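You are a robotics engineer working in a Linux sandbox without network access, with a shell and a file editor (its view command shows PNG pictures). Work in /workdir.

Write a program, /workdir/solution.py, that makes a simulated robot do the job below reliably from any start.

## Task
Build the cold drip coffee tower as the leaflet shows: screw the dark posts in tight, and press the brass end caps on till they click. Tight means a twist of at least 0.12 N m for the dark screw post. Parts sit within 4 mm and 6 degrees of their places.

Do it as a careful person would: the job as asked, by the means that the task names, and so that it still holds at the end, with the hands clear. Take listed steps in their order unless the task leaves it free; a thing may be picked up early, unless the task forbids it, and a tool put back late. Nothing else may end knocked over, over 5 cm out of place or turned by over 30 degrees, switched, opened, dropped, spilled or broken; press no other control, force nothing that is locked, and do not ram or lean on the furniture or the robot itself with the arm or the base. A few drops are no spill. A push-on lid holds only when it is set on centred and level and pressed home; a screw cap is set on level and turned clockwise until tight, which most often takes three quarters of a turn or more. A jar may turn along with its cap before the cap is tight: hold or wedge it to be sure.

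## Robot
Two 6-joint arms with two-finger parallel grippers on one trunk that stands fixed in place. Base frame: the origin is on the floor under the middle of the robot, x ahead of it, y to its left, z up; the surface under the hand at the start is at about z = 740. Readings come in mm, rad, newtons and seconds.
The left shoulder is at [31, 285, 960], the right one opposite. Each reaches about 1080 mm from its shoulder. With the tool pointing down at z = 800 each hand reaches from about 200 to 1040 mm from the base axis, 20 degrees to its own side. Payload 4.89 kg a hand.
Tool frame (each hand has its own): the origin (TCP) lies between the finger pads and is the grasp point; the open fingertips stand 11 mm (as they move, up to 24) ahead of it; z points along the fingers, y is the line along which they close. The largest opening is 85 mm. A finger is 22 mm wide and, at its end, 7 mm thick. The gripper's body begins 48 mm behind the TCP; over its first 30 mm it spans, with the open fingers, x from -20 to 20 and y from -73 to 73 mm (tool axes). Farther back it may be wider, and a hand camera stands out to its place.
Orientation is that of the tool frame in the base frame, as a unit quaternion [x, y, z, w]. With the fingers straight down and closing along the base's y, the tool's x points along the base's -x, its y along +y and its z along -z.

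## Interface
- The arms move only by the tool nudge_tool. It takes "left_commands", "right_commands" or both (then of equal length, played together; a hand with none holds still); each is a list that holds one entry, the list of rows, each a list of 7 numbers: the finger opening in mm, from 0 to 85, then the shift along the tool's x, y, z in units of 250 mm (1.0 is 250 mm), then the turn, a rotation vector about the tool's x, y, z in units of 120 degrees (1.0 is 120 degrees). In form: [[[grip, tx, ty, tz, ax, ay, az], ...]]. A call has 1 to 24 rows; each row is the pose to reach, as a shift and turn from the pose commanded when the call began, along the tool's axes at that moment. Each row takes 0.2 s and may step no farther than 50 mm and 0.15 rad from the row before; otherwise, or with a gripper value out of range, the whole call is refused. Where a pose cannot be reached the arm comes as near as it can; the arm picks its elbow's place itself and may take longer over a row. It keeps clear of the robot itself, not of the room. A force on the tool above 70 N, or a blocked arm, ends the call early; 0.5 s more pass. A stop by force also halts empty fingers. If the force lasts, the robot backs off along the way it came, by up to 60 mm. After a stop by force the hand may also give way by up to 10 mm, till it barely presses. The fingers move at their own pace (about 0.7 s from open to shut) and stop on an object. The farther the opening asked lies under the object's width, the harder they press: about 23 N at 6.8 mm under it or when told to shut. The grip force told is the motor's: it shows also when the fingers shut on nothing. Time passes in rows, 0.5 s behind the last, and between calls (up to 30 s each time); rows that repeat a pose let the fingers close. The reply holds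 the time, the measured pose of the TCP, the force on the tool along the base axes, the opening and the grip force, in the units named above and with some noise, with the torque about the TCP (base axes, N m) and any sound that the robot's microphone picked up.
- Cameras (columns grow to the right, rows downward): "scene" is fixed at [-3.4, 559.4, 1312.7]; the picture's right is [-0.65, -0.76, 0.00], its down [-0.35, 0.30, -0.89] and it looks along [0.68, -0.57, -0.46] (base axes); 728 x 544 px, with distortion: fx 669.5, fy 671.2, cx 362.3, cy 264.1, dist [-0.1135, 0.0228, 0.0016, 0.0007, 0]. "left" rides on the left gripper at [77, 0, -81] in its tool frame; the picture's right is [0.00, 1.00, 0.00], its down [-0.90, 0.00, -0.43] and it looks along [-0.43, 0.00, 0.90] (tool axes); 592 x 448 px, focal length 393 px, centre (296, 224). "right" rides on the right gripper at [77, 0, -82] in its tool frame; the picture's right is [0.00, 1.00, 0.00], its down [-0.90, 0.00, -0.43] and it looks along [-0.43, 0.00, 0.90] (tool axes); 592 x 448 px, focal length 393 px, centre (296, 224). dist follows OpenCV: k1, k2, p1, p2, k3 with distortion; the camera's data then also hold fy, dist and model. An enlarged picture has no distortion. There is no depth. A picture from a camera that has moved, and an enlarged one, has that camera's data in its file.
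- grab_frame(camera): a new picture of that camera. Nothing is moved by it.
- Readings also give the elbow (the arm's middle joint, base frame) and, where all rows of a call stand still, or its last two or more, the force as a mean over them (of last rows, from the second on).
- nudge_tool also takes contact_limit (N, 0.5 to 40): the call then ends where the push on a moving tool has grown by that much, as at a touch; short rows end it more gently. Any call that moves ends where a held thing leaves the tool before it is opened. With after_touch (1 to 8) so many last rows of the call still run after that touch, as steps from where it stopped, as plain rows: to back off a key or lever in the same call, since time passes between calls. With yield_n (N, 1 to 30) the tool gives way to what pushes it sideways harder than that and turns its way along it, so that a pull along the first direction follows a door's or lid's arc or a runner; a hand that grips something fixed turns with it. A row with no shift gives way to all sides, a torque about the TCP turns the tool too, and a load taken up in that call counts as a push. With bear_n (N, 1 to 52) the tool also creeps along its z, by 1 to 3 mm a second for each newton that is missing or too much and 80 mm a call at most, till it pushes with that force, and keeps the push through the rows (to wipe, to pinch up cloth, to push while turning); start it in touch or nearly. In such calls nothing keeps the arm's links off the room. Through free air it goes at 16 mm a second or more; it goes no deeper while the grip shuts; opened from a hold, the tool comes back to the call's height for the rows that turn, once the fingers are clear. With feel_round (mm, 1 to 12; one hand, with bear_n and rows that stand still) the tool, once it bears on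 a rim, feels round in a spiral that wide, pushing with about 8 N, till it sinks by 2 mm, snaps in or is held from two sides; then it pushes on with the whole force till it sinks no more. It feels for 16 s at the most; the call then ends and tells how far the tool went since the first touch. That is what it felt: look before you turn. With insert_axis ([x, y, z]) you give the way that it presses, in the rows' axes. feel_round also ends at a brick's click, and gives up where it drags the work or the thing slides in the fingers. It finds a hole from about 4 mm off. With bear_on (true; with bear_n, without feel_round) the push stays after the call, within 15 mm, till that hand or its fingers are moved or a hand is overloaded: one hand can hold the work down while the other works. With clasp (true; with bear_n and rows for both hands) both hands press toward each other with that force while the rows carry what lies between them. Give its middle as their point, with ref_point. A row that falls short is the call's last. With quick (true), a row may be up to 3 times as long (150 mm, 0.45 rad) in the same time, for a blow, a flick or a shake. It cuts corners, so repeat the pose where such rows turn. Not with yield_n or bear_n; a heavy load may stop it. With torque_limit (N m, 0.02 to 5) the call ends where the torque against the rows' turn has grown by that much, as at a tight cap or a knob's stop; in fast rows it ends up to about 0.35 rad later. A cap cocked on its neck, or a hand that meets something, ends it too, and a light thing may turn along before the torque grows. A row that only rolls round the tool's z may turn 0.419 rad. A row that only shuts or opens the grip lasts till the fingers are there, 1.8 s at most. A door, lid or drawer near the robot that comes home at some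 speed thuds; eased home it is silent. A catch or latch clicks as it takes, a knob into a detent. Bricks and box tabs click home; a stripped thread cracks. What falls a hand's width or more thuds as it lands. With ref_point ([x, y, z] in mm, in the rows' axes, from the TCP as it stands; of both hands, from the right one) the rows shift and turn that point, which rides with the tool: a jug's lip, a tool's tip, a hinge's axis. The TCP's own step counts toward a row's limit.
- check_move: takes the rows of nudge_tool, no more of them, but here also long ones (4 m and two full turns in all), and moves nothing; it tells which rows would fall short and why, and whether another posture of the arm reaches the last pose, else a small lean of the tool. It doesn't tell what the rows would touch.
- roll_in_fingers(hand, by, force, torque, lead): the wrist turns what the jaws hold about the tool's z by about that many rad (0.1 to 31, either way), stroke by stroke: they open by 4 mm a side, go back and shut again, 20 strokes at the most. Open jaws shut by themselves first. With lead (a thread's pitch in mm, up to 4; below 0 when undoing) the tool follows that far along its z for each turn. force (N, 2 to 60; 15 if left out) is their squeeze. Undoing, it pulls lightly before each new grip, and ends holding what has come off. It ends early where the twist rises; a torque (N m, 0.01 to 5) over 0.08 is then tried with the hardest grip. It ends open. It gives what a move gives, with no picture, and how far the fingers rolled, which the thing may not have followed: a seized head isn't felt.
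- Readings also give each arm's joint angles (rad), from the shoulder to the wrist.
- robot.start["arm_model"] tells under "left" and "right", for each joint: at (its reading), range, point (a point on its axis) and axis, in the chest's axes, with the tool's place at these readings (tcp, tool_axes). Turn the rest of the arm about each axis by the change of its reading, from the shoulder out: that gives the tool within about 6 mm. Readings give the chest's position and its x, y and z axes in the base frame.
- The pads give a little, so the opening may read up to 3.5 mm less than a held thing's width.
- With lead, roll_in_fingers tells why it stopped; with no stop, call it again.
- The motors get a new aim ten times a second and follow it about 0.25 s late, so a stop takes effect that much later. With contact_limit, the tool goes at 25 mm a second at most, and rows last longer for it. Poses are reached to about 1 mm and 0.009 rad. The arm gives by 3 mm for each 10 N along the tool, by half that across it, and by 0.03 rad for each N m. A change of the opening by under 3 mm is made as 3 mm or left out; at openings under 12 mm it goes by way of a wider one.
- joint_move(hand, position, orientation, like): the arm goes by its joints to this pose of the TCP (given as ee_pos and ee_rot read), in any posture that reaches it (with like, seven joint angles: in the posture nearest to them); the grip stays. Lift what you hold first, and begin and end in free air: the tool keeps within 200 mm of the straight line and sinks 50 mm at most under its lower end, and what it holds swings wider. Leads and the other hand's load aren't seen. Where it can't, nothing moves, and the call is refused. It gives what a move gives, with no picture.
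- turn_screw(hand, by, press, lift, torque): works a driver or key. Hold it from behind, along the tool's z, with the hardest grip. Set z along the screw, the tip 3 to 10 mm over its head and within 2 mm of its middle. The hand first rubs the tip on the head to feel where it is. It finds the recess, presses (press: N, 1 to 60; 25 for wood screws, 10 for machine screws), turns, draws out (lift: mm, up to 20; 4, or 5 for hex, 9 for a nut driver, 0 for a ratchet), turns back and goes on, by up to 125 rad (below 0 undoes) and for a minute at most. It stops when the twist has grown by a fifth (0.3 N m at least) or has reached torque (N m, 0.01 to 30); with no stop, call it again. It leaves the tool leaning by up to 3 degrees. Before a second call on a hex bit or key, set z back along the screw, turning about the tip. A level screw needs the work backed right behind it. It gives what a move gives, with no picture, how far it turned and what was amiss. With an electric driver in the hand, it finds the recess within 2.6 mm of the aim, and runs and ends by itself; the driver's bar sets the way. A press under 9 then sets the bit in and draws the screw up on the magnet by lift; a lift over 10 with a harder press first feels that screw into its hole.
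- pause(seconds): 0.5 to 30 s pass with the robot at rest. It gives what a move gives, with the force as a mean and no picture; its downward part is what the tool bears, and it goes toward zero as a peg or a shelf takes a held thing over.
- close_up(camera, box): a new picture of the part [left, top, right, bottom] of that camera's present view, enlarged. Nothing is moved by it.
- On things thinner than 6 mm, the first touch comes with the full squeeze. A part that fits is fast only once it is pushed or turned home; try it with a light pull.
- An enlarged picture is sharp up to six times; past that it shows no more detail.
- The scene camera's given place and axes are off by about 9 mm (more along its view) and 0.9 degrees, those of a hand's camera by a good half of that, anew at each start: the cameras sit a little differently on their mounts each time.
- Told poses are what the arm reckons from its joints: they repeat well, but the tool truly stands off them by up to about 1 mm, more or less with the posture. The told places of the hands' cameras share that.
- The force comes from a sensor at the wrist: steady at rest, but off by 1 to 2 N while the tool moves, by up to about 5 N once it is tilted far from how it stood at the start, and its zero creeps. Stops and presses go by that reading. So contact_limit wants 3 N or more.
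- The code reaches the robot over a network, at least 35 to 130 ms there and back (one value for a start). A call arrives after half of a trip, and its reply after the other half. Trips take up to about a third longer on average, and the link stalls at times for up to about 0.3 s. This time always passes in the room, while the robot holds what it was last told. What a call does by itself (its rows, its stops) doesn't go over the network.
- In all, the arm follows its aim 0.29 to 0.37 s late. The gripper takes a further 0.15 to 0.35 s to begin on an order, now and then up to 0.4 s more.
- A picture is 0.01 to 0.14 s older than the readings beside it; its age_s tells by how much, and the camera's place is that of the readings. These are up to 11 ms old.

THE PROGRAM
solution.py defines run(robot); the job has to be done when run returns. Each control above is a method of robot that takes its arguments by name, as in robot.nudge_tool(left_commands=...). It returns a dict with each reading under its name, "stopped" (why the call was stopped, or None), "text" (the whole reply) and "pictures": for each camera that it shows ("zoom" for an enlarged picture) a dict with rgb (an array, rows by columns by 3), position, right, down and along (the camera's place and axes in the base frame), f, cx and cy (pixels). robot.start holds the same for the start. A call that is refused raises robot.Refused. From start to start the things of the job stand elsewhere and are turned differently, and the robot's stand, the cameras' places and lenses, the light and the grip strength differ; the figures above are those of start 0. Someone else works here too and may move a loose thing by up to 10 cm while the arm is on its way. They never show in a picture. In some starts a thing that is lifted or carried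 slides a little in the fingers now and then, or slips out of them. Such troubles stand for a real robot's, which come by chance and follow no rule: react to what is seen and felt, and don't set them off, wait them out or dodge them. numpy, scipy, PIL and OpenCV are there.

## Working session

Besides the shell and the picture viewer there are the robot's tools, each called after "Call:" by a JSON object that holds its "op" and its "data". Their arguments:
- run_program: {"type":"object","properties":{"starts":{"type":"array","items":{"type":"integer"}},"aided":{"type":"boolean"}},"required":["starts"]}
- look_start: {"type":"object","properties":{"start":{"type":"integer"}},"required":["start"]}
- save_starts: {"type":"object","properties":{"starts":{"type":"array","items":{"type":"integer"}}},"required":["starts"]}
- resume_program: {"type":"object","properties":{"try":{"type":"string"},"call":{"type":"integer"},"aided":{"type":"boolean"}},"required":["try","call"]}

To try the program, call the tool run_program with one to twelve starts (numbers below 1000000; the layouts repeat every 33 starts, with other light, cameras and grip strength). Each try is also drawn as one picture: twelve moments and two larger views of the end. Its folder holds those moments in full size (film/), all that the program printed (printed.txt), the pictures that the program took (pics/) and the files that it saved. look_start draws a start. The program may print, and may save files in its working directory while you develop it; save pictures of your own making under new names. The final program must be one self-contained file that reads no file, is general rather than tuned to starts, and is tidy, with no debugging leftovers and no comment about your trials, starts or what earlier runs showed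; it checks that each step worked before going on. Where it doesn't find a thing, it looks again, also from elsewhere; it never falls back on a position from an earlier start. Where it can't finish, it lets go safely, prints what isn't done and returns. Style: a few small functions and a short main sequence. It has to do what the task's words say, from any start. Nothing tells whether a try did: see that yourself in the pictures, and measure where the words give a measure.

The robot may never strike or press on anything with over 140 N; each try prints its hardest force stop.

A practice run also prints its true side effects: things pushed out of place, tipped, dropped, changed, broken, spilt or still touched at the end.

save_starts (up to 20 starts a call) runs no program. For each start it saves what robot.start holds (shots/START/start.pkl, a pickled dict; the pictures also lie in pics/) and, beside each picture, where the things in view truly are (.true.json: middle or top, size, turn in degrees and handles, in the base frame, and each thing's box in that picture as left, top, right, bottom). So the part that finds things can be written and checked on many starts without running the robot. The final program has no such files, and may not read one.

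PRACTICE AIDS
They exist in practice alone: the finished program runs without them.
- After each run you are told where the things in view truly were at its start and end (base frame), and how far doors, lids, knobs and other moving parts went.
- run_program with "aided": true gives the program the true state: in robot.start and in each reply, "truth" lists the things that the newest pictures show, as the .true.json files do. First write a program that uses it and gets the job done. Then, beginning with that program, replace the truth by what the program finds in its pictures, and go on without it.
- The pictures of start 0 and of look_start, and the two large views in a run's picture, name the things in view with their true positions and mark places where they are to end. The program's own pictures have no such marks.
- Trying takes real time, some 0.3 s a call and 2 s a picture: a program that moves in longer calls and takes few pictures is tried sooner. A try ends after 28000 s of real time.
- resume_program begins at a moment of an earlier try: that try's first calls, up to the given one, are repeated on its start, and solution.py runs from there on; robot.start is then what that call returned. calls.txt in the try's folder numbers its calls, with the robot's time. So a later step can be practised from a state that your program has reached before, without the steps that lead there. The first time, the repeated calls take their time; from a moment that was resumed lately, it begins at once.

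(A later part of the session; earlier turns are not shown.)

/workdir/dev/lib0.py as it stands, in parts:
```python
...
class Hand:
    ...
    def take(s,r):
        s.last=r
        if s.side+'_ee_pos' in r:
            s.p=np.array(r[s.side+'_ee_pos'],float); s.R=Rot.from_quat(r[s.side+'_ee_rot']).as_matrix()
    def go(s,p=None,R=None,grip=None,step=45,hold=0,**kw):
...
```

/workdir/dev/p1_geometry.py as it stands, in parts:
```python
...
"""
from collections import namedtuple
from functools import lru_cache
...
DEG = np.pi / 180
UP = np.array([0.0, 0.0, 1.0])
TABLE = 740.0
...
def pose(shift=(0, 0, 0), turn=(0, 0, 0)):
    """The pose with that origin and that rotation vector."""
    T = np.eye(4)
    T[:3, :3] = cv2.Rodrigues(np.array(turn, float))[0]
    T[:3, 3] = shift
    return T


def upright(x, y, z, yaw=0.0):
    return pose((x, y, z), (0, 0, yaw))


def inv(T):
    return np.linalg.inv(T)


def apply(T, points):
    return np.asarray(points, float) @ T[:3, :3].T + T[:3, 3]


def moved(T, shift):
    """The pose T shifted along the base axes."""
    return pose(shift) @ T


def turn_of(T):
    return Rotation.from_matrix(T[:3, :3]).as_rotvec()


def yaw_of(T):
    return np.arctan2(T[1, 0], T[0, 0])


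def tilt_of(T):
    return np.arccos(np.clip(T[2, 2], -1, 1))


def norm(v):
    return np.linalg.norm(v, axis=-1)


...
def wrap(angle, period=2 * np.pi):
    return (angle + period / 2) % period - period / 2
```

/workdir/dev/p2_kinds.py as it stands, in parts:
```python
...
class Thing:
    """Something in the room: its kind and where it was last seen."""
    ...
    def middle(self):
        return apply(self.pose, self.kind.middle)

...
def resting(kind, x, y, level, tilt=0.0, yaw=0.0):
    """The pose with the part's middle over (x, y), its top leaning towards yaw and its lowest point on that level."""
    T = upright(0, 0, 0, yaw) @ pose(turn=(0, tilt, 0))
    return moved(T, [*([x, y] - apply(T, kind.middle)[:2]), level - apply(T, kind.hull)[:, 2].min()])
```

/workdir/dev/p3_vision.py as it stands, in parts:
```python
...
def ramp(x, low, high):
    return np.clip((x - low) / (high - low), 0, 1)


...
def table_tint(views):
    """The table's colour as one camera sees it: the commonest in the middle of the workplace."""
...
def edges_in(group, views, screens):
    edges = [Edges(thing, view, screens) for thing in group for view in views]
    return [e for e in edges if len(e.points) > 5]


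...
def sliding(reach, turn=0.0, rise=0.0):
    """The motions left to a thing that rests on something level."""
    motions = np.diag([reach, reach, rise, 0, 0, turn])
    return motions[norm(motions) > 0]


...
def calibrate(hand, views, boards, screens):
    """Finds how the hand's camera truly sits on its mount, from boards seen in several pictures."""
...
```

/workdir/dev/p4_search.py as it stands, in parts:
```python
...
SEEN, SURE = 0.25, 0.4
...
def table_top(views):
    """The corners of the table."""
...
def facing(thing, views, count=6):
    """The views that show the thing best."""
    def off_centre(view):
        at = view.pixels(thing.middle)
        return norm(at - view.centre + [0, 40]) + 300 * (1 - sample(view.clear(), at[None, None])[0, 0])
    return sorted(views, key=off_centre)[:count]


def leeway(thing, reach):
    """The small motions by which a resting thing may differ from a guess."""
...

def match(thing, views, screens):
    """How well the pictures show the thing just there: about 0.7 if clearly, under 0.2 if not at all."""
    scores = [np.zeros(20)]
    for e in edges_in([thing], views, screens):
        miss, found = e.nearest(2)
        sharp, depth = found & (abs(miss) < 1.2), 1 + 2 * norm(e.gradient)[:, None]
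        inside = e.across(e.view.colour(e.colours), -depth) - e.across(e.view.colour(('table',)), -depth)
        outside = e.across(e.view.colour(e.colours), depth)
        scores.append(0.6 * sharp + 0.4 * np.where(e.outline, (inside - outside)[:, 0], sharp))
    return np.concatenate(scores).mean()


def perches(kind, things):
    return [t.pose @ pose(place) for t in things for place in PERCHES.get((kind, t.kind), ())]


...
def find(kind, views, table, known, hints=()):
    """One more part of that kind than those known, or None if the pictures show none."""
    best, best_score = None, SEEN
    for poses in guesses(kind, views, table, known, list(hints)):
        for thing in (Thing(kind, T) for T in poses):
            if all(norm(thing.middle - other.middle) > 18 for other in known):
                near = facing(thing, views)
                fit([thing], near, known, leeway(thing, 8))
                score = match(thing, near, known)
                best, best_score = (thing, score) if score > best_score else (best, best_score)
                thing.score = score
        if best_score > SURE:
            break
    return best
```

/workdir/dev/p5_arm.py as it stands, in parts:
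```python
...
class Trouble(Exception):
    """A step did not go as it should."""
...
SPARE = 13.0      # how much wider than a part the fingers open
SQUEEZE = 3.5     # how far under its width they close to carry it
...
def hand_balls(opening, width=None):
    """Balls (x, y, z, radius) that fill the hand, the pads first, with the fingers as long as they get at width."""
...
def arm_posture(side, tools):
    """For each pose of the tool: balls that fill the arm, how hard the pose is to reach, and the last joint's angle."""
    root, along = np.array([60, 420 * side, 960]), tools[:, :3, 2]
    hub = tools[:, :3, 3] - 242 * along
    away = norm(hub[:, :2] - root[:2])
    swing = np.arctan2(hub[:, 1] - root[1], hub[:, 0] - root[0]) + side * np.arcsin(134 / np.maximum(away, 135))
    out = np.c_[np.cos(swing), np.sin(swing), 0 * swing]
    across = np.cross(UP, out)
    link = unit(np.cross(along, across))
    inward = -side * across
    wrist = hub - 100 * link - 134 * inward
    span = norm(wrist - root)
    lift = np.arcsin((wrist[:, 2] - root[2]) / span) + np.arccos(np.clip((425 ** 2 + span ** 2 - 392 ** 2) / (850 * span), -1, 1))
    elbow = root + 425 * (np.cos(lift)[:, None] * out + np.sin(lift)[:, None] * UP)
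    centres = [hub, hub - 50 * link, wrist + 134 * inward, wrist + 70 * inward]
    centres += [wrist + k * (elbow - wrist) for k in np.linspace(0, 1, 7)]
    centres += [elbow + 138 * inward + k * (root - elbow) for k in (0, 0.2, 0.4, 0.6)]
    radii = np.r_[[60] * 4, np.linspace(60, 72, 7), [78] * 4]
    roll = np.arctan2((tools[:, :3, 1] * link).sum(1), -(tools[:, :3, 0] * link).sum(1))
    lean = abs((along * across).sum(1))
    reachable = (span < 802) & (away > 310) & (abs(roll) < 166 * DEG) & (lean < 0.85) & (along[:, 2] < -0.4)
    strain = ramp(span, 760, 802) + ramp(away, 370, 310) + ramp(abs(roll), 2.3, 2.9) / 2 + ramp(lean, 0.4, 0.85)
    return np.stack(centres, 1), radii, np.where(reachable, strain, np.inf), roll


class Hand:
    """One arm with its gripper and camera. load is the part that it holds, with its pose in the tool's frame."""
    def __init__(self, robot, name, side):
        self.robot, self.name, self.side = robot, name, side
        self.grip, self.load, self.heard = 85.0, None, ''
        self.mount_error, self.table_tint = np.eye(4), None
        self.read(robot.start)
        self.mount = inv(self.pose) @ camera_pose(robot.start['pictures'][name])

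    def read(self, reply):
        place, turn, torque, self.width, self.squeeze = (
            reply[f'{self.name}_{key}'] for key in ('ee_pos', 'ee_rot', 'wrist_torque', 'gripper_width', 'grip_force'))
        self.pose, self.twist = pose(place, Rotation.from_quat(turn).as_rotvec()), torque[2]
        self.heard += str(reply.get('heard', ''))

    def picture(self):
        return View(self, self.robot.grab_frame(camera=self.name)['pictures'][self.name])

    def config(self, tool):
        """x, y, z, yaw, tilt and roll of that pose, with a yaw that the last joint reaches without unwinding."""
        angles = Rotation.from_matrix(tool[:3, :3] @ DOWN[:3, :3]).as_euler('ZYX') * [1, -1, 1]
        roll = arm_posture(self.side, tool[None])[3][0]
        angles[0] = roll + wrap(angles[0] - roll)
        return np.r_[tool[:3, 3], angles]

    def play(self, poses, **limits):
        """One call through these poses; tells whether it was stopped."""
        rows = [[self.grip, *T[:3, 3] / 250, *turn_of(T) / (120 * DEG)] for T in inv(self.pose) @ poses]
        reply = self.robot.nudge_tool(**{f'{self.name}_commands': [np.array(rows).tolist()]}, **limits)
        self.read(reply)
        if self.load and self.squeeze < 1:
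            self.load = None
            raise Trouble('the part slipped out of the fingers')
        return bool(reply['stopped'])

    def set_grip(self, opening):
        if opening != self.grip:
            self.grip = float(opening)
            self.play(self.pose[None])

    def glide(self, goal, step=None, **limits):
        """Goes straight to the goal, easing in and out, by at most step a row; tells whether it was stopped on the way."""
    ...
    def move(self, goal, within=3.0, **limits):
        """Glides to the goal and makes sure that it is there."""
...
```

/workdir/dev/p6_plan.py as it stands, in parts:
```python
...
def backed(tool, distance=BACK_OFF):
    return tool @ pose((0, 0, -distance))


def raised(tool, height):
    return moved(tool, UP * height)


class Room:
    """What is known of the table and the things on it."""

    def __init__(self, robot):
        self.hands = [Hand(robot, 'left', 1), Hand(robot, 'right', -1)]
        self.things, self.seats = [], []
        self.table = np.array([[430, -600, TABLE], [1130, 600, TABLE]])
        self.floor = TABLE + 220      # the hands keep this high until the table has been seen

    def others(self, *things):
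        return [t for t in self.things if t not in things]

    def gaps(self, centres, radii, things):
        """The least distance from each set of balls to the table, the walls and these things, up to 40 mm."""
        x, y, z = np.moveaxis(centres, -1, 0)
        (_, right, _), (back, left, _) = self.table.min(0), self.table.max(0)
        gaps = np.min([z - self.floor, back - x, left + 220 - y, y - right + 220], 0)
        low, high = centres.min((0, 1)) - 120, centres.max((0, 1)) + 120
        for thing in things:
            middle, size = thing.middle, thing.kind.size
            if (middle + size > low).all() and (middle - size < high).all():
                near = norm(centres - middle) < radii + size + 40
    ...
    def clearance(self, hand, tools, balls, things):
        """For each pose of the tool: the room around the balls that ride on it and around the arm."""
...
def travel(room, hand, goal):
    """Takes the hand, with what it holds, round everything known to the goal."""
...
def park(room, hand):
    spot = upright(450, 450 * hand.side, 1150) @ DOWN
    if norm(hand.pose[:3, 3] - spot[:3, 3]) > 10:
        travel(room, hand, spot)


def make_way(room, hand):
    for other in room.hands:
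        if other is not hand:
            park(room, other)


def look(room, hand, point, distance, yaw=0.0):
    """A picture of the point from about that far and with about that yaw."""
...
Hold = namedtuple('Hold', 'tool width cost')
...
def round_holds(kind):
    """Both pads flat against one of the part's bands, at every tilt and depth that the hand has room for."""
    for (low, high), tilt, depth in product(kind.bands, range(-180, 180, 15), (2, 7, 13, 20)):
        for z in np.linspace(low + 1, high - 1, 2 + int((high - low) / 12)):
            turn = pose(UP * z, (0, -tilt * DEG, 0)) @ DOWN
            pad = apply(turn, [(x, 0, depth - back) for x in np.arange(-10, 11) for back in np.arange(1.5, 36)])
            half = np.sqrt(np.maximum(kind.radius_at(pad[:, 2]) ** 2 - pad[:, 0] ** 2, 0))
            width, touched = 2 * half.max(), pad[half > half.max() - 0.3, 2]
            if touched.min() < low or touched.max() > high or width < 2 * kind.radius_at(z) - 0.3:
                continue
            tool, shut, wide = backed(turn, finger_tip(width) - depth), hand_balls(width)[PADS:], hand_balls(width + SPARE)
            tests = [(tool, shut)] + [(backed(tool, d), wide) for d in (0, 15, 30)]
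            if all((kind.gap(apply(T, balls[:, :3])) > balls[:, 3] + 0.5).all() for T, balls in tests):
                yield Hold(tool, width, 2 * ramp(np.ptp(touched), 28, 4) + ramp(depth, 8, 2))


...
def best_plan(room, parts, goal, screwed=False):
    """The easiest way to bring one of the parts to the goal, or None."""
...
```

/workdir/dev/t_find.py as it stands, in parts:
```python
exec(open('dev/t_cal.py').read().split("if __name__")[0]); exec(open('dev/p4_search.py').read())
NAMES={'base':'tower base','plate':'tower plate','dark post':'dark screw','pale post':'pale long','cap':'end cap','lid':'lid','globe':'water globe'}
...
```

```bash
cd /workdir; python - <<'EOF'
s=open('dev/p5_arm.py').read()
s=s.replace("roll = np.arctan2((tools[:, :3, 1] * link).sum(1), -(tools[:, :3, 0] * link).sum(1))","roll = np.arctan2(-(tools[:, :3, 1] * link).sum(1), -(tools[:, :3, 0] * link).sum(1))")
open('dev/p5_arm.py','w').write(s)
s=open('dev/p6_plan.py').read()
s=s.replace("yield Hold(tool, width, 2 * ramp(np.ptp(touched), 28, 4) + ramp(depth, 8, 2))","yield Hold(tool, width, 2 * ramp(np.ptp(touched), 28, 4) + ramp(depth, 8, 2) + (low != kind.bands[0][0]))")
s=s.replace('''class Room:
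    """What is known of the table and the things on it."""
''','''class Seat:
    """A place in the tower, and the part that has been put there."""

    def __init__(self, kind, offset):
        self.kind, self.offset, self.part = kind, pose(offset), None


class Room:
    """What is known of the table and the things on it."""
''')
s=s.replace('''        self.things, self.seats = [], []
''','''        self.things, self.seats, self.measured_by = [], [], None
''')
s=s.replace('''    def others(self, *things):
        return [t for t in self.things if t not in things]
''','''    def others(self, *things):
        return [t for t in self.things if t not in things]

    def of_kind(self, *kinds):
        return [t for t in self.things if t.kind in kinds]

    def tower(self):
        return self.of_kind(BASE) + [seat.part for seat in self.seats if seat.part in self.things]

    def goal(self, seat):
        return self.of_kind(BASE)[0].pose @ seat.offset
''')
open('dev/p6_plan.py','w').write(s)
s=open('dev/p4_search.py').read()
s=s.replace('''def match(thing, views, screens):
    """How well the pictures show the thing just there: about 0.7 if clearly, under 0.2 if not at all."""
    scores = [np.zeros(20)]
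    for e in edges_in([thing], views, screens):''','''def match(group, views, screens):
    """How well the pictures show the things just there: about 0.7 if clearly, under 0.2 if not, nan if out of sight."""
    scores = []
    for e in edges_in(group, views, screens):''')
s=s.replace("    return np.concatenate(scores).mean()\n","    count = sum(map(len, scores))\n    return np.concatenate(scores).sum() / (count + 10) if count > 25 else np.nan\n")
s=s.replace("score = match(thing, near, known)","score = match([thing], near, known)").replace("                thing.score = score\n","")
s=s.replace('''def perches(kind, things):''','''def follow(group, views, screens, freedom, pivot=None):
    """Fits the group where the pictures show it, and gives the match; where they don't, it is left as it was."""
    before = [thing.pose for thing in group]
    fit(group, views, screens, freedom, pivot)
    score = match(group, views, screens)
    if not score > SEEN:
        for thing, T in zip(group, before):
            thing.pose = T
    return score


def perches(kind, things):''')
open('dev/p4_search.py','w').write(s)
EOF
cat > dev/p7_task.py <<'EOF'


# ---------------------------------------------------------------- looking round

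def sweep(room, again=False):
    """Pictures of the whole table, each hand taking its own side; again, they are taken from other places."""
    rows = [(x, y) for x, ys in ((550, (330, 550, 110)), (760, (110, 330, 550)), (970, (550, 330, 110))) for y in ys]
    views = []
    for hand in sorted(room.hands, key=lambda h: abs(h.pose[1, 3])):
        make_way(room, hand)
        hand.set_grip(85)
        for k, (x, y) in enumerate(rows):
            point = np.array([x - 60 * again, hand.side * (y - 110 * again), TABLE])
            views += look(room, hand, point, 470, 35 * DEG * ((k + again) % 3 - 1))
    return views


def lacking(room, kinds):
    return [kind for k, kind in enumerate(kinds) if kinds[:k].count(kind) >= len(room.of_kind(kind))]


def search(room, views, kinds):
    """Finds the things that are not known yet, with more pictures where these don't show them."""
    for again in (False, True):
        if again and lacking(room, kinds):
            views += sweep(room, again)
        hints = [room.goal(seat) for seat in room.seats if room.of_kind(BASE) and seat.part not in room.things]
        for kind in lacking(room, kinds):
            thing = find(kind, views, room.table, room.things, hints[:1])
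            room.things += [thing] if thing else []


def taken_by(hand, views):
    return [view for view in views if view.hand is hand]


def first_survey(room):
    """Learns the cameras' colours and mounts, the table's extent and where everything is."""
    views = sweep(room)
    for hand in room.hands:
        hand.table_tint = table_tint(taken_by(hand, views))
    room.table = table_top(views)
    search(room, views, BOARDS)
    if lacking(room, BOARDS):
        raise Trouble('the base and the plates are not all in sight')
    for hand in room.hands:
        calibrate(hand, taken_by(hand, views), room.of_kind(BASE, PLATE), room.things)
    room.table = table_top(views)
    search(room, views, KIT)
    room.things += [Thing(BATTEN, plate.pose @ pose((x, 0, -14))) for plate in room.of_kind(PLATE) for x in (-50, 50)]
    room.floor = TABLE
    for hand in room.hands[::-1]:
        make_way(room, hand)
        plate = max(room.of_kind(PLATE), key=lambda t: hand.side * t.middle[1])
        for yaw in (-110, -40, 40, 110):
            views += look(room, hand, plate.middle, 240, yaw * DEG)
        calibrate(hand, taken_by(hand, views), room.of_kind(BASE, PLATE), room.things)
    recheck(room, views)


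def recheck(room, views):
    """Refits everything to the pictures, and forgets what is no longer where it was."""
    tower = room.tower()
    if tower and follow(tower, facing(tower[0], views), room.things, sliding(12, 10 * DEG)) < SEEN:
        room.things.remove(tower[0])
        base = find(BASE, views, room.table, room.others(*tower))
        room.things += [base] if base else []
        for seat in room.seats:
            if base and seat.part in tower:
                seat.part.pose = room.goal(seat)
    for thing in room.others(*room.of_kind(BATTEN, BASE)):
        near = facing(thing, views)
        if thing in tower:
            gone = thing.kind.colours[0] != 'glass' and match([thing], near, room.things) < SEEN / 2
        else:
            gone = follow([thing], near, room.things, leeway(thing, 8)) < SEEN
        if gone:
            room.things.remove(thing)
    room.measured_by = None


def survey(room):
    views = sweep(room)
    recheck(room, views)
    search(room, views, KIT)


def measure_tower(room, hand, views, screens, reach):
    """Fits the tower to pictures of this hand; gives the match."""
    tower = room.tower()
    plain = [thing for thing in tower if thing.kind in (BASE, PLATE, DARK_POST, PALE_POST)]
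    before = tower[0].pose
    score = follow(plain, views, screens, sliding(reach, reach / 2 * DEG))
    for thing in tower:
        if thing not in plain:
            thing.pose = tower[0].pose @ inv(before) @ thing.pose
    room.measured_by = hand if score > SEEN else room.measured_by
    return score


def inspect_tower(room, hand):
    make_way(room, hand)
    top = max(thing.pose[2, 3] for thing in room.tower() if thing.kind in (BASE, PLATE))
    views = look(room, hand, np.r_[room.tower()[0].middle[:2], top + 10], 340)
    if measure_tower(room, hand, views, room.things, 8) < SEEN:
        raise Trouble('the tower is not where it was')


def inspect_load(hand, view):
    """Finds how the part truly lies in the fingers; gives it as it stands in the room."""
    part = Thing(hand.load.kind, view.tool @ hand.load.pose)
    across, axis, none = view.tool[:3, 1], part.pose[:3, 2], np.zeros(3)
    ahead = np.cross(across, axis)
    freedom = np.array([[*14 * axis, *none], [*4 * ahead, *none], [*none, *6 * DEG * across],
                        [*0.7 * across, *none], [*none, *0.5 * DEG * ahead], [*none, *0.5 * DEG * axis]])
    follow([part], [view], [], freedom, apply(view.tool, (0, 0, 8)))
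    hand.load.pose = inv(view.tool) @ part.pose
    return part


# ---------------------------------------------------------------- handling

def reach_for(room, plan):
    """Brings the open fingers round the part, having seen from near that it is there."""
    hand, thing, expected = plan.hand, plan.thing, plan.thing.pose
    make_way(room, hand)
    hand.set_grip(min(plan.hold.width + SPARE, 85))
    travel(room, hand, backed(plan.pick))
    if not follow([thing], [hand.picture()], room.things, leeway(thing, 7)) > SEEN:
        raise Trouble(f'the {thing.kind.name} is not where it was')
    aim = thing.pose @ inv(expected) @ plan.pick
    hand.move(backed(aim, 45), 1.0, step=15)
    hand.glide(aim, 4, contact_limit=8)
    if norm(hand.pose[:3, 3] - aim[:3, 3]) > 4:
        raise Trouble(f'the fingers met something on their way to the {thing.kind.name}')


def pick_up(room, plan):
    hand, thing = plan.hand, plan.thing
    reach_for(room, plan)
    hand.set_grip(plan.hold.width - SQUEEZE)
    if hand.squeeze < 1 or abs(hand.width - plan.hold.width) > 5:
        raise Trouble(f'the fingers did not close on the {thing.kind.name}')
    room.things.remove(thing)
    hand.load, hand.came_from = Thing(thing.kind, inv(plan.hold.tool)), raised(hand.pose, plan.lift)
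    hand.move(hand.came_from, step=6)


def aim_at(hand, goal):
    """The pose of the tool, turned as little as may be, that puts the part in the fingers at the goal."""
    part = hand.pose @ hand.load.pose
    spin = yaw_of(inv(goal) @ part)
    spin -= wrap(spin, np.pi) if hand.load.kind is PLATE else 0
    return goal @ upright(0, 0, 0, spin) @ inv(hand.load.pose)


def lower(hand, aim):
    """Goes down till the part bears on something; gives how far above the aim that is."""
    for _ in range(2):
        if hand.pose[2, 3] < aim[2, 3] + 8 or not hand.glide(raised(aim, 5), 3, contact_limit=6):
            if not hand.glide(raised(aim, -7), 1.2, contact_limit=5):
                return -np.inf
        if hand.pose[2, 3] < aim[2, 3] + 2:
            break
    return hand.pose[2, 3] - aim[2, 3]


def release(room, hand):
    """Opens the fingers and backs away; gives the part that was in them."""
    part = hand.load and Thing(hand.load.kind, hand.pose @ hand.load.pose)
    room.things += [part] if part else []
    hand.load = None
    hand.set_grip(min(hand.width + SPARE, 85))
    hand.glide(backed(hand.pose), 8, contact_limit=15)
    return part


def put_down(room, hand, above):
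    """Takes the part to that pose, sets it down on what is beneath and lets go."""
    travel(room, hand, above)
    hand.glide(raised(above, -150), 3, contact_limit=5)
    release(room, hand)


def screw_tight(hand, foot, stroke):
    """Turns the post that stands between the fingers clockwise, stroke by stroke, till it is tight."""
    start, turned, slack = hand.pose, 0.0, hand.twist

    def at(angle):
        return pose(foot - UP * min(PITCH * (turned + angle) / (2 * np.pi), THREAD)) @ upright(0, 0, 0, -angle) @ pose(-foot) @ start

    angles = np.linspace(0, stroke, int(stroke / 0.13) + 2)[1:]
    while turned < 1.5 * 2 * np.pi * THREAD / PITCH:
        hand.grip = 0.0
        stopped = hand.play([hand.pose] + [at(a) for a in angles], torque_limit=TIGHT)
        if abs(hand.width - 22) > 3:
            raise Trouble('the post is no longer between the fingers')
        for _ in range(12 * stopped):
            if hand.twist - slack > TIGHT:
                return
            hand.play([pose(foot) @ upright(0, 0, 0, -0.04) @ pose(-foot) @ hand.pose])
        angle = wrap(yaw_of(start) - yaw_of(hand.pose) - stroke / 2) + stroke / 2
        back = [raised(at(a), -PITCH * (angle - a) / (2 * np.pi)) for a in np.linspace(angle, 0, len(angles) + 2)[1:]]
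        hand.grip = 33.0
        hand.play([hand.pose] + back)
        turned, slack = turned + angle, hand.twist
    raise Trouble('the post does not get tight')


def press_home(hand):
    """Presses the cap down till it clicks; tells whether it did."""
    hand.set_grip(0)
    for force in (14, 24):
        if 'snap' not in hand.heard and 'click' not in hand.heard:
            hand.glide(raised(hand.pose, -14), 0.8, contact_limit=force)
    return 'snap' in hand.heard or 'click' in hand.heard


def seat_goal(room, seat, view, screens):
    """Where the part belongs: in the mouth of the part below it if it has one, else at its place over the base."""
    goal = room.goal(seat)
    for below in room.of_kind(CARRIERS.get(seat.kind)):
        follow([below], [view], screens, sliding(2.5))
        goal = moved(goal, [*(below.middle - goal[:3, 3])[:2], 0])
    return goal


def fit_in(room, plan, seat):
    """Lowers the held part into its seat; where it catches, tries again a little to the side."""
    hand, start = plan.hand, THREAD * (seat.kind is DARK_POST)
    travel(room, hand, raised(plan.place, plan.drop))
    for shift in SIDESTEPS:
        view = hand.picture()
        screens = room.things + [inspect_load(hand, view)]
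        if measure_tower(room, hand, [view], screens, 4) < SEEN:
            raise Trouble('the tower is not where it was')
        goal = seat_goal(room, seat, view, screens)
        aim = aim_at(hand, moved(goal, [*shift, start]))
        hand.move(raised(aim, plan.drop - start), 0.6, step=6)
        hand.heard = ''
        high = lower(hand, aim)
        if press_home(hand) if seat.kind is CAP and -4 < high < 7 else -4 < high < 2.5:
            return goal
        hand.move(raised(aim, plan.drop - start), step=6)
    raise Trouble(f'the {seat.kind.name} does not go into its place')


def install(room, plan, seat):
    """Brings one part to its seat, makes it fast and sees that it is there."""
    hand = plan.hand
    if room.measured_by is not hand:
        inspect_tower(room, hand)
    goal = room.goal(seat)
    if seat.kind is DARK_POST and norm(plan.thing.middle - apply(goal, DARK_POST.middle)) < THREAD + 2:
        reach_for(room, plan._replace(pick=moved(plan.place, plan.thing.pose[:3, 3] - goal[:3, 3])))
        part = plan.thing
    else:
        pick_up(room, plan)
        goal = fit_in(room, plan, seat)
        part, hand.load = Thing(seat.kind, hand.pose @ hand.load.pose), None
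        room.things.append(part)
    if seat.kind is DARK_POST:
        screw_tight(hand, part.pose[:3, 3], plan.stroke)
    release(room, hand)
    part.pose, view = goal, hand.picture()
    measure_tower(room, hand, [view], room.things, 5)
    if follow([part], [view], room.things, sliding(5)) < SEEN or norm((part.pose - room.goal(seat))[:2, 3]) > 4:
        raise Trouble(f'the {seat.kind.name} is not seen in its place')
    seat.part = part
    if seat.kind in (DARK_POST, PALE_POST, CAP):
        part.pose = room.goal(seat)


def stopovers(room, thing):
    """Poses in which the part may be set down for a while: on its holder or upright first, then less and less so."""
    kind, things = thing.kind, room.others(thing)
    yield from (T for T in perches(kind, room.others(*room.tower()))
                if all(norm(t.middle - apply(T, kind.middle)) > 40 for t in things if t.kind.tilts[1:]))
    spots = np.array([(x, y, TABLE + 45) for x in np.arange(room.table[:, 0].min() + 70, 850, 30) for y in range(-480, 481, 30)])
    room_at = np.min([t.gap(spots) for t in things] + [norm(spots - room.tower()[0].middle) - 130], 0)
    merit, best = np.minimum(room_at, 110) - 0.06 * norm(spots - [620, 0, TABLE]), []
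    for spot in spots[np.argsort(-merit)]:
        best += [spot] if len(best) < 4 and all(norm(spot - other) > 120 for other in best) else []
    tilts = [0] * (kind is not DARK_POST) + ([30, 60] if kind in (SCREEN, LID) else [90])
    for tilt, (x, y, _) in product(tilts, best):
        for yaw in (180, 120, 240, 60, 300, 0) if tilt else (0,):
            yield resting(kind, x, y, TABLE, tilt * DEG, yaw * DEG)


def set_aside(room, thing, goal=None):
    """Moves the part to a place that is out of the way and, given a goal, a better start for it; tells whether it did."""
    for spot in stopovers(room, thing) if thing.kind is not PLATE else ():
        plan = best_plan(room, [thing], spot)
        if plan and (goal is None or tilt_of(spot) < tilt_of(thing.pose) - 1
                     or best_plan(room, [Thing(thing.kind, spot)], goal, thing.kind is DARK_POST)):
            pick_up(room, plan)
            travel(room, plan.hand, raised(plan.place, plan.drop))
            inspect_load(plan.hand, plan.hand.picture())
            aim = aim_at(plan.hand, spot)
            plan.hand.move(raised(aim, plan.drop), 1.0, step=6)
            lower(plan.hand, aim)
            release(room, plan.hand)
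            return True
    return False


def advance(room, seat):
    """One move towards filling the seat: clears the tower, or puts a part in, or lays one where it is easier to take."""
    tower, goal = room.tower(), room.goal(seat)
    loose = [t for t in room.others(*tower) if t.kind is seat.kind]
    for thing in room.others(*tower, *loose):
        on_tower = BASE.gap(apply(inv(tower[0].pose), thing.middle) * [1, 1, 0]) <= 0
        if on_tower and isinstance(thing.kind, Round) and set_aside(room, thing):
            return
    if not loose:
        raise Trouble(f'no {seat.kind.name} is to be found')
    at_hand = [t for t in loose if norm((t.pose - goal)[:2, 3]) < 25]
    plan = best_plan(room, at_hand or loose, goal, seat.kind is DARK_POST)
    if plan:
        install(room, plan, seat)
    elif not any(set_aside(room, thing, goal) for thing in loose):
        raise Trouble(f'the {seat.kind.name} can not be brought to its place')


def clear_hands(room):
    """Puts back what a hand still holds and draws the hands away."""
    for hand in room.hands:
        if hand.load:
            hand.glide(raised(hand.pose, 40), 6)
            put_down(room, hand, hand.came_from)
        elif room.clearance(hand, hand.pose[None], hand_balls(hand.width), room.things)[0] < 20:
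            release(room, hand)


def build(room):
    """Fills the seats in their order; after any trouble it looks at the whole table again."""
    base = room.of_kind(BASE)[0].pose
    room.seats = [Seat(kind, (x, y, z)) for kind, places, z in STEPS
                  for x, y in sorted(places, key=lambda place: -apply(base, [*place, 0])[0])]
    tries, upset = Counter(), False
    while True:
        seat = next((seat for seat in room.seats if seat.part not in room.things), None)
        if seat is None or tries[seat] == 8:
            return
        tries[seat] += 1
        try:
            if upset:
                clear_hands(room)
                survey(room)
                upset = False
            elif room.of_kind(BASE):
                advance(room, seat)
            else:
                raise Trouble('the base is not to be found')
        except Trouble as trouble:
            print(f'Trouble: {trouble}.')
            upset = True


def run(robot):
    room = Room(robot)
    try:
        first_survey(room)
        build(room)
        clear_hands(room)
        for hand in room.hands:
            park(room, hand)
    except Trouble as trouble:
        print(f'Stopped: {trouble}.')
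    missing = [seat.kind.name for seat in room.seats if seat.part not in room.things]
    print('The tower is built.' if room.seats and not missing else f'Not built in: {", ".join(missing) or "anything"}.')
EOF
python - <<'EOF'
s=open('/workdir/dev/p1_geometry.py').read()
s=s.replace("from collections import namedtuple","from collections import Counter, namedtuple")
open('/workdir/dev/p1_geometry.py','w').write(s)
s=open('/workdir/dev/p7_task.py').read()
s=s.replace('''# ---------------------------------------------------------------- handling
''','''# ---------------------------------------------------------------- handling

PITCH, THREAD, TIGHT = 1.25, 8.0, 0.2     # the dark posts' thread: mm a turn, length, and N m to reach
CARRIERS = {BASKET: FUNNEL, SCREEN: BASKET, LID: GLOBE}
SIDESTEPS = [(0, 0), (0, 0), (1.5, 1.5), (-1.5, -1.5), (1.5, -1.5), (-1.5, 1.5), (3, 0), (-3, 0), (0, 3), (0, -3)]

''')
open('/workdir/dev/p7_task.py','w').write(s)
s=open('/workdir/dev/p5_arm.py').read()
s=s.replace("self.grip, self.load, self.heard = 85.0, None, ''","self.grip, self.load, self.came_from, self.heard = 85.0, None, None, ''")
s=s.replace("for T in inv(self.pose) @ poses]","for T in inv(self.pose) @ np.array(poses)]")
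open('/workdir/dev/p5_arm.py','w').write(s)
EOF
cat > dev/hooks.py <<'EOF'


# ================= dev hooks =================
import builtins, time, pickle, functools, traceback, os
_t0=time.time(); _S={'t':0,'pic':0,'room':None,'calls':0}
def log(*a):
    builtins.print('[%4.0f|%4.0f|c%d]'%(time.time()-_t0,_S['t'],_S['calls']),*a,file=open('log.txt','a'))
def print(*a): log('PRINT',*a); builtins.print(*a)
def P(T): return '(%.1f %.1f %.1f y%.1f t%.1f)'%(*T[:3,3],yaw_of(T)/DEG,tilt_of(T)/DEG)
def Q(h,T): q=h.config(T); return '(%.1f %.1f %.1f y%.0f t%.0f)'%(*q[:3],q[3]/DEG,q[4]/DEG)
def wrapf(name,fmt,owner=None):
    f=getattr(owner,name) if owner else globals()[name]
    def g(*a,**k):
        t=time.process_time(); r=f(*a,**k); m=fmt(r,*a,**k)
        if m: log(name,m,'%.1fs'%(time.process_time()-t) if time.process_time()-t>1 else '')
        return r
    setattr(owner,name,g) if owner else globals().__setitem__(name,g)
_read=Hand.read
def _rd(s,r): _read(s,r); _S['t']=r['t']; s.last=r
Hand.read=_rd
_play=Hand.play
def _pl(s,poses,**k):
    _S['calls']+=1
    try: return _play(s,poses,**k)
    finally:
        r=s.last
        log('  play',s.name[0],len(poses),k or '',Q(s,s.pose),'err',(s.pose-poses[-1])[:3,3].round(1),'g%.0f w%.1f sq%.0f'%(s.grip,s.width,s.squeeze),r[s.name+'_ft_force'],'tw',s.twist,r.get('heard') or '',(r['stopped'] or '')[-60:])
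Hand.play=_pl
KINDS={k.name:k for k in KIT+[BATTEN]}
def snap(room): return dict(things=[(t.kind.name,t.pose) for t in room.things],tower=[room.things.index(t) for t in room.tower()],table=room.table,floor=room.floor,
    seats=[(s.kind.name,s.offset,room.things.index(s.part) if s.part in room.things else None) for s in room.seats],
    hands=[dict(name=h.name,mount=h.mount,mount_error=h.mount_error,table_tint=h.table_tint,width=h.width,grip=h.grip,pose=h.pose,load=h.load and (h.load.kind.name,h.load.pose)) for h in room.hands])
_pic=Hand.picture
def _pi(s):
    _S['calls']+=1; v=_pic(s); v.n=_S['calls']; log('  picture',s.name,v.n)
    pickle.dump((v.n,s.name,snap(_S['room'])),open('states.pkl','ab')); return v
Hand.picture=_pi
_ri=Room.__init__
def _rinit(s,r): _ri(s,r); _S['room']=s
Room.__init__=_rinit
_follow=follow
def follow(group,views,screens,freedom,pivot=None):
    b=group[0].pose; r=_follow(group,views,screens,freedom,pivot); a=group[0].pose
    log(' follow',group[0].kind.name,len(group),'views',len(views),'score %.2f'%r,'moved',(apply(a,group[0].kind.middle)-apply(b,group[0].kind.middle)).round(1),(turn_of(a@inv(b))/DEG).round(1),P(a)); return r
wrapf('find',lambda r,kind,views,table,known,hints=():kind.name+' '+(P(r.pose)+' %.2f'%match([r],facing(r,views),known) if r else 'NONE'))
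wrapf('calibrate',lambda r,h,*a:'%s %s %s'%(h.name,h.mount_error[:3,3].round(1),(turn_of(h.mount_error)/DEG).round(2)))
wrapf('best_plan',lambda p,room,parts,goal,*a:parts[0].kind.name+(' cost %.1f %s w%.0f hc%.1f from %s pick %s lift %d place %s drop %d stroke %.1f'%(p.cost,p.hand.name,p.hold.width,p.hold.cost,P(p.thing.pose),Q(p.hand,p.pick),p.lift,Q(p.hand,p.place),p.drop,p.stroke) if p else ' NONE'))
wrapf('lower',lambda r,*a:'high %.1f'%r)
wrapf('press_home',lambda r,*a:str(r))
wrapf('screw_tight',lambda r,h,*a:'done twist %.2f'%h.twist)
wrapf('install',lambda r,room,plan,seat:'DONE '+seat.kind.name+' '+P(seat.part.pose))
wrapf('set_aside',lambda r,room,t,*a:t.kind.name+' '+str(r))
_run=run
def run(robot):
    try: (globals().get('DEVRUN') or _run)(robot)
    except BaseException: log(traceback.format_exc()); raise
EOF
cat > mk.sh <<'EOF'
#!/bin/bash
# mk.sh [extra files...] : dev build ; mk.sh final : clean build
cd /workdir
if [ "$1" = final ]; then cat dev/p[1-7]_*.py > solution.py; else cat dev/p[1-7]_*.py dev/hooks.py "$@" > solution.py; fi
python -m py_compile solution.py && wc -l solution.py
EOF
chmod +x mk.sh
cat > dev/x_survey.py <<'EOF'
def DEVRUN(robot):
    room=Room(robot); first_survey(room); pickle.dump(snap(room),open('world.pkl','wb'))
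EOF
./mk.sh dev/x_survey.py
```

```text
1473 solution.py
```

Call:
{"op": "run_program", "data": {"starts": [0,15,20,10]}}

```text
start 0: the program ran to its end; ended at 205 s after 93 calls; force stops 0; side effects: none; picture: runs/016_start0/film.png
truly, at the start (base frame, mm): drip tower base middle [782.0, -123.0, 750.0], turned 1.0 degrees; pale long post middle [819.0, 208.0, 838.0], turned -96.0 degrees; pale long post middle [813.0, 152.0, 838.0], turned -96.0 degrees; pale long post middle [808.0, 96.0, 838.0], turned -96.0 degrees; pale long post middle [802.0, 40.0, 838.0], turned -96.0 degrees; tower plate middle [566.0, 25.0, 759.0], turned -86.0 degrees; tower plate middle [586.0, -366.0, 759.0], turned -92.0 degrees; coffee carafe middle [884.0, -474.0, 778.0], turned -44.0 degrees; glass funnel middle [700.0, -315.0, 770.0], turned -144.0 degrees; coffee basket middle [879.0, -312.0, 775.0], turned -7.0 degrees; drip screen middle [725.0, -562.0, 751.0], turned 158.0 degrees; water globe middle [776.0, -438.0, 811.0], turned -92.0 degrees; globe lid middle [633.0, -521.0, 757.0], turned 156.0 degrees; dark screw post middle [759.0, 213.0, 821.0], turned -96.0 degrees; brass end cap middle [706.0, 279.0, 752.0], turned -84.0 degrees; dark screw post middle [753.0, 158.0, 821.0], turned -96.0 degrees
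truly, at the end (base frame, mm): drip tower base middle [782.0, -123.0, 750.0], turned 1.0 degrees; pale long post middle [819.0, 208.0, 838.0], turned -96.0 degrees; pale long post middle [813.0, 152.0, 838.0], turned -96.0 degrees; pale long post middle [808.0, 96.0, 838.0], turned -96.0 degrees; pale long post middle [802.0, 40.0, 838.0], turned -96.0 degrees; tower plate middle [566.0, 25.0, 759.0], turned -86.0 degrees; tower plate middle [586.0, -366.0, 759.0], turned -92.0 degrees; coffee carafe middle [884.0, -474.0, 778.0], turned -44.0 degrees; glass funnel middle [700.0, -315.0, 770.0], turned -144.0 degrees; coffee basket middle [879.0, -312.0, 775.0], turned -7.0 degrees; drip screen middle [725.0, -562.0, 751.0], turned 158.0 degrees; water globe middle [776.0, -438.0, 811.0], turned -92.0 degrees; globe lid middle [633.0, -521.0, 757.0], turned 156.0 degrees; dark screw post middle [759.0, 213.0, 821.0], turned -96.0 degrees; brass end cap middle [706.0, 279.0, 752.0], turned -84.0 degrees; dark screw post middle [753.0, 158.0, 821.0], turned -96.0 degrees

start 15: the program ran to its end; ended at 196 s after 92 calls; force stops 0; side effects: none; picture: runs/016_start15/film.png
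truly, at the start (base frame, mm): drip tower base middle [666.0, 5.0, 750.0], turned -13.0 degrees; pale long post middle [810.0, 332.0, 838.0], turned -65.0 degrees; pale long post middle [834.0, 282.0, 838.0], turned -65.0 degrees; pale long post middle [857.0, 231.0, 838.0], turned -65.0 degrees; pale long post middle [881.0, 180.0, 838.0], turned -65.0 degrees; tower plate middle [620.0, 215.0, 759.0], turned -83.0 degrees; tower plate middle [593.0, -214.0, 759.0], turned -90.0 degrees; coffee carafe middle [851.0, -468.0, 778.0], turned 62.0 degrees; glass funnel middle [482.0, 38.0, 767.0], turned -123.0 degrees; coffee basket middle [896.0, -207.0, 775.0], turned 63.0 degrees; drip screen middle [759.0, -378.0, 751.0], turned -61.0 degrees; water globe middle [895.0, 3.0, 803.0], turned 156.0 degrees; globe lid middle [653.0, -539.0, 757.0], turned 139.0 degrees; dark screw post middle [756.0, 307.0, 821.0], turned -65.0 degrees; brass end cap middle [586.0, 356.0, 752.0], turned -96.0 degrees; dark screw post middle [779.0, 256.0, 821.0], turned -65.0 degrees
truly, at the end (base frame, mm): drip tower base middle [666.0, 5.0, 750.0], turned -13.0 degrees; pale long post middle [810.0, 332.0, 838.0], turned -65.0 degrees; pale long post middle [834.0, 282.0, 838.0], turned -65.0 degrees; pale long post middle [857.0, 231.0, 838.0], turned -65.0 degrees; pale long post middle [881.0, 180.0, 838.0], turned -65.0 degrees; tower plate middle [620.0, 215.0, 759.0], turned -83.0 degrees; tower plate middle [593.0, -214.0, 759.0], turned -90.0 degrees; coffee carafe middle [851.0, -468.0, 778.0], turned 62.0 degrees; glass funnel middle [482.0, 38.0, 767.0], turned -123.0 degrees; coffee basket middle [896.0, -207.0, 775.0], turned 63.0 degrees; drip screen middle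 [759.0, -378.0, 751.0], turned -61.0 degrees; water globe middle [895.0, 3.0, 803.0], turned 156.0 degrees; globe lid middle [653.0, -539.0, 757.0], turned 139.0 degrees; dark screw post middle [756.0, 307.0, 821.0], turned -65.0 degrees; brass end cap middle [586.0, 356.0, 752.0], turned -96.0 degrees; dark screw post middle [779.0, 256.0, 821.0], turned -65.0 degrees

start 20: the program ran to its end; ended at 196 s after 92 calls; force stops 0; side effects: none; picture: runs/016_start20/film.png
truly, at the start (base frame, mm): drip tower base middle [689.0, -21.0, 750.0], turned 162.0 degrees; pale long post middle [908.0, 349.0, 838.0], turned -61.0 degrees; pale long post middle [935.0, 299.0, 838.0], turned -61.0 degrees; pale long post middle [962.0, 250.0, 838.0], turned -61.0 degrees; pale long post middle [988.0, 201.0, 838.0], turned -61.0 degrees; tower plate middle [698.0, 190.0, 759.0], turned -84.0 degrees; tower plate middle [624.0, -262.0, 759.0], turned -82.0 degrees; coffee carafe middle [930.0, -315.0, 778.0], turned 169.0 degrees; glass funnel middle [679.0, -23.0, 799.0], turned -50.0 degrees; coffee basket middle [859.0, -412.0, 775.0], turned 89.0 degrees; drip screen middle [697.0, -489.0, 751.0], turned 26.0 degrees; water globe middle [881.0, 42.0, 803.0], turned 42.0 degrees; globe lid middle [844.0, -524.0, 757.0], turned -143.0 degrees; dark screw post middle [855.0, 320.0, 821.0], turned -61.0 degrees; brass end cap middle [693.0, 407.0, 752.0], turned -93.0 degrees; dark screw post middle [882.0, 271.0, 821.0], turned -61.0 degrees
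truly, at the end (base frame, mm): drip tower base middle [689.0, -21.0, 750.0], turned 162.0 degrees; pale long post middle [908.0, 349.0, 838.0], turned -61.0 degrees; pale long post middle [935.0, 299.0, 838.0], turned -61.0 degrees; pale long post middle [962.0, 250.0, 838.0], turned -61.0 degrees; pale long post middle [988.0, 201.0, 838.0], turned -61.0 degrees; tower plate middle [698.0, 190.0, 759.0], turned -84.0 degrees; tower plate middle [624.0, -262.0, 759.0], turned -82.0 degrees; coffee carafe middle [930.0, -315.0, 778.0], turned 169.0 degrees; glass funnel middle [679.0, -23.0, 799.0], turned -50.0 degrees; coffee basket middle [859.0, -412.0, 775.0], turned 89.0 degrees; drip screen middle [697.0, -489.0, 751.0], turned 26.0 degrees; water globe middle [881.0, 42.0, 803.0], turned 42.0 degrees; globe lid middle [844.0, -524.0, 757.0], turned -143.0 degrees; dark screw post middle [855.0, 320.0, 821.0], turned -61.0 degrees; brass end cap middle [693.0, 407.0, 752.0], turned -93.0 degrees; dark screw post middle [882.0, 271.0, 821.0], turned -61.0 degrees

start 10: the program ran to its end; ended at 199 s after 92 calls; force stops 0; side effects: none; picture: runs/016_start10/film.png
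truly, at the start (base frame, mm): drip tower base middle [836.0, -77.0, 750.0], turned 13.0 degrees; pale long post middle [885.0, 250.0, 838.0], turned -73.0 degrees; pale long post middle [901.0, 196.0, 838.0], turned -73.0 degrees; pale long post middle [917.0, 143.0, 838.0], turned -73.0 degrees; pale long post middle [934.0, 89.0, 838.0], turned -73.0 degrees; tower plate middle [632.0, 124.0, 759.0], turned -87.0 degrees; tower plate middle [618.0, -311.0, 759.0], turned -85.0 degrees; coffee carafe middle [937.0, -546.0, 778.0], turned -95.0 degrees; glass funnel middle [875.0, -186.0, 770.0], turned 99.0 degrees; coffee basket middle [612.0, -476.0, 775.0], turned -104.0 degrees; drip screen middle [853.0, -549.0, 751.0], turned -75.0 degrees; water globe middle [604.0, -93.0, 803.0], turned -74.0 degrees; globe lid middle [718.0, -523.0, 757.0], turned -120.0 degrees; dark screw post middle [827.0, 232.0, 821.0], turned -73.0 degrees; brass end cap middle [600.0, 274.0, 752.0], turned -66.0 degrees; dark screw post middle [844.0, 179.0, 821.0], turned -73.0 degrees
truly, at the end (base frame, mm): drip tower base middle [836.0, -77.0, 750.0], turned 13.0 degrees; pale long post middle [885.0, 250.0, 838.0], turned -73.0 degrees; pale long post middle [901.0, 196.0, 838.0], turned -73.0 degrees; pale long post middle [917.0, 143.0, 838.0], turned -73.0 degrees; pale long post middle [934.0, 89.0, 838.0], turned -73.0 degrees; tower plate middle [632.0, 124.0, 759.0], turned -87.0 degrees; tower plate middle [618.0, -311.0, 759.0], turned -85.0 degrees; coffee carafe middle [937.0, -546.0, 778.0], turned -95.0 degrees; glass funnel middle [875.0, -186.0, 770.0], turned 99.0 degrees; coffee basket middle [612.0, -476.0, 775.0], turned -104.0 degrees; drip screen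 middle [853.0, -549.0, 751.0], turned -75.0 degrees; water globe middle [604.0, -93.0, 803.0], turned -74.0 degrees; globe lid middle [718.0, -523.0, 757.0], turned -120.0 degrees; dark screw post middle [827.0, 232.0, 821.0], turned -73.0 degrees; brass end cap middle [600.0, 274.0, 752.0], turned -66.0 degrees; dark screw post middle [844.0, 179.0, 821.0], turned -73.0 degrees
```

```bash
cd /workdir; for s in 0 15 20 10; do echo == $s; grep -E "find (plate|base|leaf|car|glo|fun|bas|scr|lid)|calibrate|NONE" runs/016_start$s/log.txt | cut -c16-110; tail -1 runs/016_start$s/log.txt; done; ls runs/016_start0/pics | head -8; sed -n 1,12p runs/016_start0/log.txt
```

```text
== 0
 find plate (586.7 -363.5 755.2 y-91.1 t0.0) 0.41 
 find plate (562.4 27.7 764.7 y-85.4 t0.0) 0.43 3.6s
 find base (777.7 -124.6 762.9 y0.2 t0.0) 0.47 5.0s
 calibrate left [ 3.9  7.8 -5. ] [-0.17 -0.22  0.13] 
 calibrate right [-8.5 -3.1  2.6] [-0.27  0.56  0.08] 
 find leaflet NONE 10.3s
 find carafe (882.9 -474.2 741.3 y0.0 t0.0) 0.53 1.5s
 find globe (774.8 -440.5 750.3 y-92.0 t0.0) 0.31 15.6s
 find funnel (729.8 -287.1 770.8 y43.9 t91.4) 0.27 9.5s
 find basket (1017.2 -245.8 767.8 y0.3 t92.4) 0.34 6.6s
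 find lid (633.0 -521.0 741.7 y0.0 t0.0) 0.58 
 find screen (723.8 -562.2 742.5 y0.0 t0.0) 0.67 
 find leaflet NONE 20.2s
 calibrate right [-2.2 -2.3  4.2] [-0.15 -0.16 -0.1 ] 1.5s
 calibrate left [ 3.5  6.4 -5.8] [-0.24 -0.1  -0.  ] 1.1s
[ 222| 205|c93]  follow cap 1 views 6 score 0.45 moved [-1.7  2.8  0.9] [0. 0. 0.] (706.1 279.0 741.1 y0.0 t0.0)
== 15
 find plate (622.6 213.5 752.9 y-82.7 t0.0) 0.77 1.0s
 find plate (594.1 -208.9 754.7 y-90.5 t0.0) 0.47 
 find base (667.8 5.6 740.2 y-13.2 t0.0) 0.61 1.3s
 calibrate left [-2.   2.2 -2.7] [ 0.44  0.24 -0.06] 
 calibrate right [-1.9  0.4 -1.5] [-0.02 -0.56 -0.33] 
 find leaflet NONE 9.9s
 find carafe (850.4 -468.6 740.4 y0.0 t0.0) 0.72 1.5s
 find globe (894.6 2.9 740.5 y0.0 t0.0) 0.59 2.6s
 find funnel (486.8 35.6 739.6 y0.0 t0.0) 0.29 10.0s
 find basket (896.3 -208.0 739.5 y0.0 t0.0) 0.50 1.4s
 find lid (652.8 -539.4 740.8 y0.0 t0.0) 0.83 
 find screen (758.4 -378.4 740.7 y0.0 t0.0) 0.92 
 find leaflet NONE 20.3s
 calibrate right [-2.1 -0.4 -1.1] [-0.12 -0.5  -0.3 ] 1.7s
 calibrate left [-2.1  1.9 -3.1] [ 0.41  0.31 -0.03] 1.7s
[ 202| 196|c92]  follow cap 1 views 6 score 0.49 moved [-0.6  0.3  0.1] [0. 0. 0.] (816.7 405.6 739.8 y0.0 t0.0)
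== 20
 find plate (624.2 -266.9 754.8 y-82.5 t0.0) 0.55 1.0s
 find plate (700.4 199.1 754.6 y-83.7 t0.0) 0.41 
 find base (691.7 -19.2 739.8 y-23.3 t0.0) 0.34 5.1s
 calibrate left [-3.4 -2.5 -5.4] [ 0.09 -0.75 -0.17] 
 calibrate right [3.3 0.2 3.1] [0.12 0.33 0.08] 
 find leaflet NONE 10.2s
 find carafe (929.5 -313.9 739.8 y0.0 t0.0) 0.74 1.6s
 find globe (880.3 42.4 740.6 y0.0 t0.0) 0.61 2.7s
 find funnel (679.6 -22.4 756.6 y-17.8 t0.0) 0.53 
 find basket (859.8 -411.8 739.5 y0.0 t0.0) 0.51 1.4s
 find lid (844.8 -523.3 740.0 y0.0 t0.0) 0.85 
 find screen (697.2 -488.5 740.2 y0.0 t0.0) 0.93 
 find leaflet NONE 20.3s
 calibrate right [ 2.8 -0.4  3.3] [0.04 0.38 0.11] 1.6s
 calibrate left [-2.8 -3.7 -5.1] [-0.03 -0.78 -0.24] 1.6s
[ 188| 196|c92]  follow cap 1 views 6 score 0.54 moved [-0.3  0.2 -0.2] [0. 0. 0.] (787.3 435.9 739.8 y0.0 t0.0)
== 10
 find plate (633.4 118.2 755.2 y-86.2 t0.0) 0.48 
 find plate (612.2 -306.2 754.0 y-88.0 t0.0) 0.42 
 find base (832.3 -71.6 740.8 y12.4 t0.0) 0.42 1.2s
 calibrate left [0.7 0.6 0.5] [ 0.54  0.28 -0.01] 
 calibrate right [2.8 5.  6.8] [-0.12 -0.77 -0.33] 
 find leaflet NONE 9.9s
 find carafe (936.3 -546.1 739.8 y0.0 t0.0) 0.74 1.5s
 find globe (604.0 -93.2 740.7 y0.0 t0.0) 0.48 2.6s
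 find funnel (905.9 -186.9 746.6 y180.0 t51.4) 0.34 10.2s
 find basket (612.1 -476.3 740.0 y0.0 t0.0) 0.55 1.3s
 find lid (717.6 -523.0 739.8 y0.0 t0.0) 0.85 
 find screen (852.3 -549.2 740.3 y0.0 t0.0) 0.89 
 find leaflet NONE 20.0s
 calibrate right [2.8 4.5 6.5] [-0.15 -0.78 -0.33] 1.6s
 calibrate left [ 2.5 -0.9  1.2] [ 0.36  0.13 -0.06] 1.3s
[ 197| 199|c92]  follow cap 1 views 6 score 0.56 moved [-0.2  0.3  0.5] [0. 0. 0.] (730.8 297.4 741.0 y0.0 t0.0)
000_left.json
000_left.png
000_right.json
000_right.png
000_scene.json
000_scene.png
004_left.json
004_left.png
[   1|   3|c1]   play r 10  (450.0 -449.3 1149.8 y0 t0) err [ 0.   0.7 -0.2] g85 w85.1 sq0 [0.0, -0.4, -0.5] tw 0.01  
[   2|   5|c2]   play l 8  (498.1 367.4 1099.1 y-35 t-10) err [-0.7  0.  -0.4] g85 w85.1 sq0 [-1.1, -0.2, -0.6] tw -0.01  
[   5|   5|c3]   picture left 3
[   6|   8|c4]   play l 8  (487.0 551.5 1099.7 y-0 t-10) err [0.3 0.2 0.2] g85 w85.1 sq0 [-0.6, -0.5, -0.2] tw 0.0  
[   6|   8|c5]   picture left 5
[   7|  11|c6]   play l 14  (499.3 74.4 1097.4 y35 t-10) err [ 1.9 -0.3 -2.1] g85 w85.1 sq0 [0.2, 0.0, 0.0] tw -0.02  
[   9|  11|c7]   picture left 7
[  10|  15|c8]   play l 13  (708.6 148.1 1099.9 y-35 t-10) err [-0.2  0.7  0.4] g85 w85.1 sq0 [-1.2, 0.6, -0.7] tw 0.01  
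[  10|  15|c9]   picture left 9
[  11|  17|c10]   play l 8  (696.4 331.9 1099.6 y-0 t-10) err [-0.3  0.6  0.1] g85 w85.1 sq0 [-0.6, -0.5, -0.8] tw -0.01  
[  12|  17|c11]   picture left 11
[  13|  20|c12]   play l 8  (706.0 514.7 1099.8 y35 t-10) err [-1.4 -0.   0.3] g85 w85.1 sq0 [0.1, -1.2, -0.1] tw -0.02  
```

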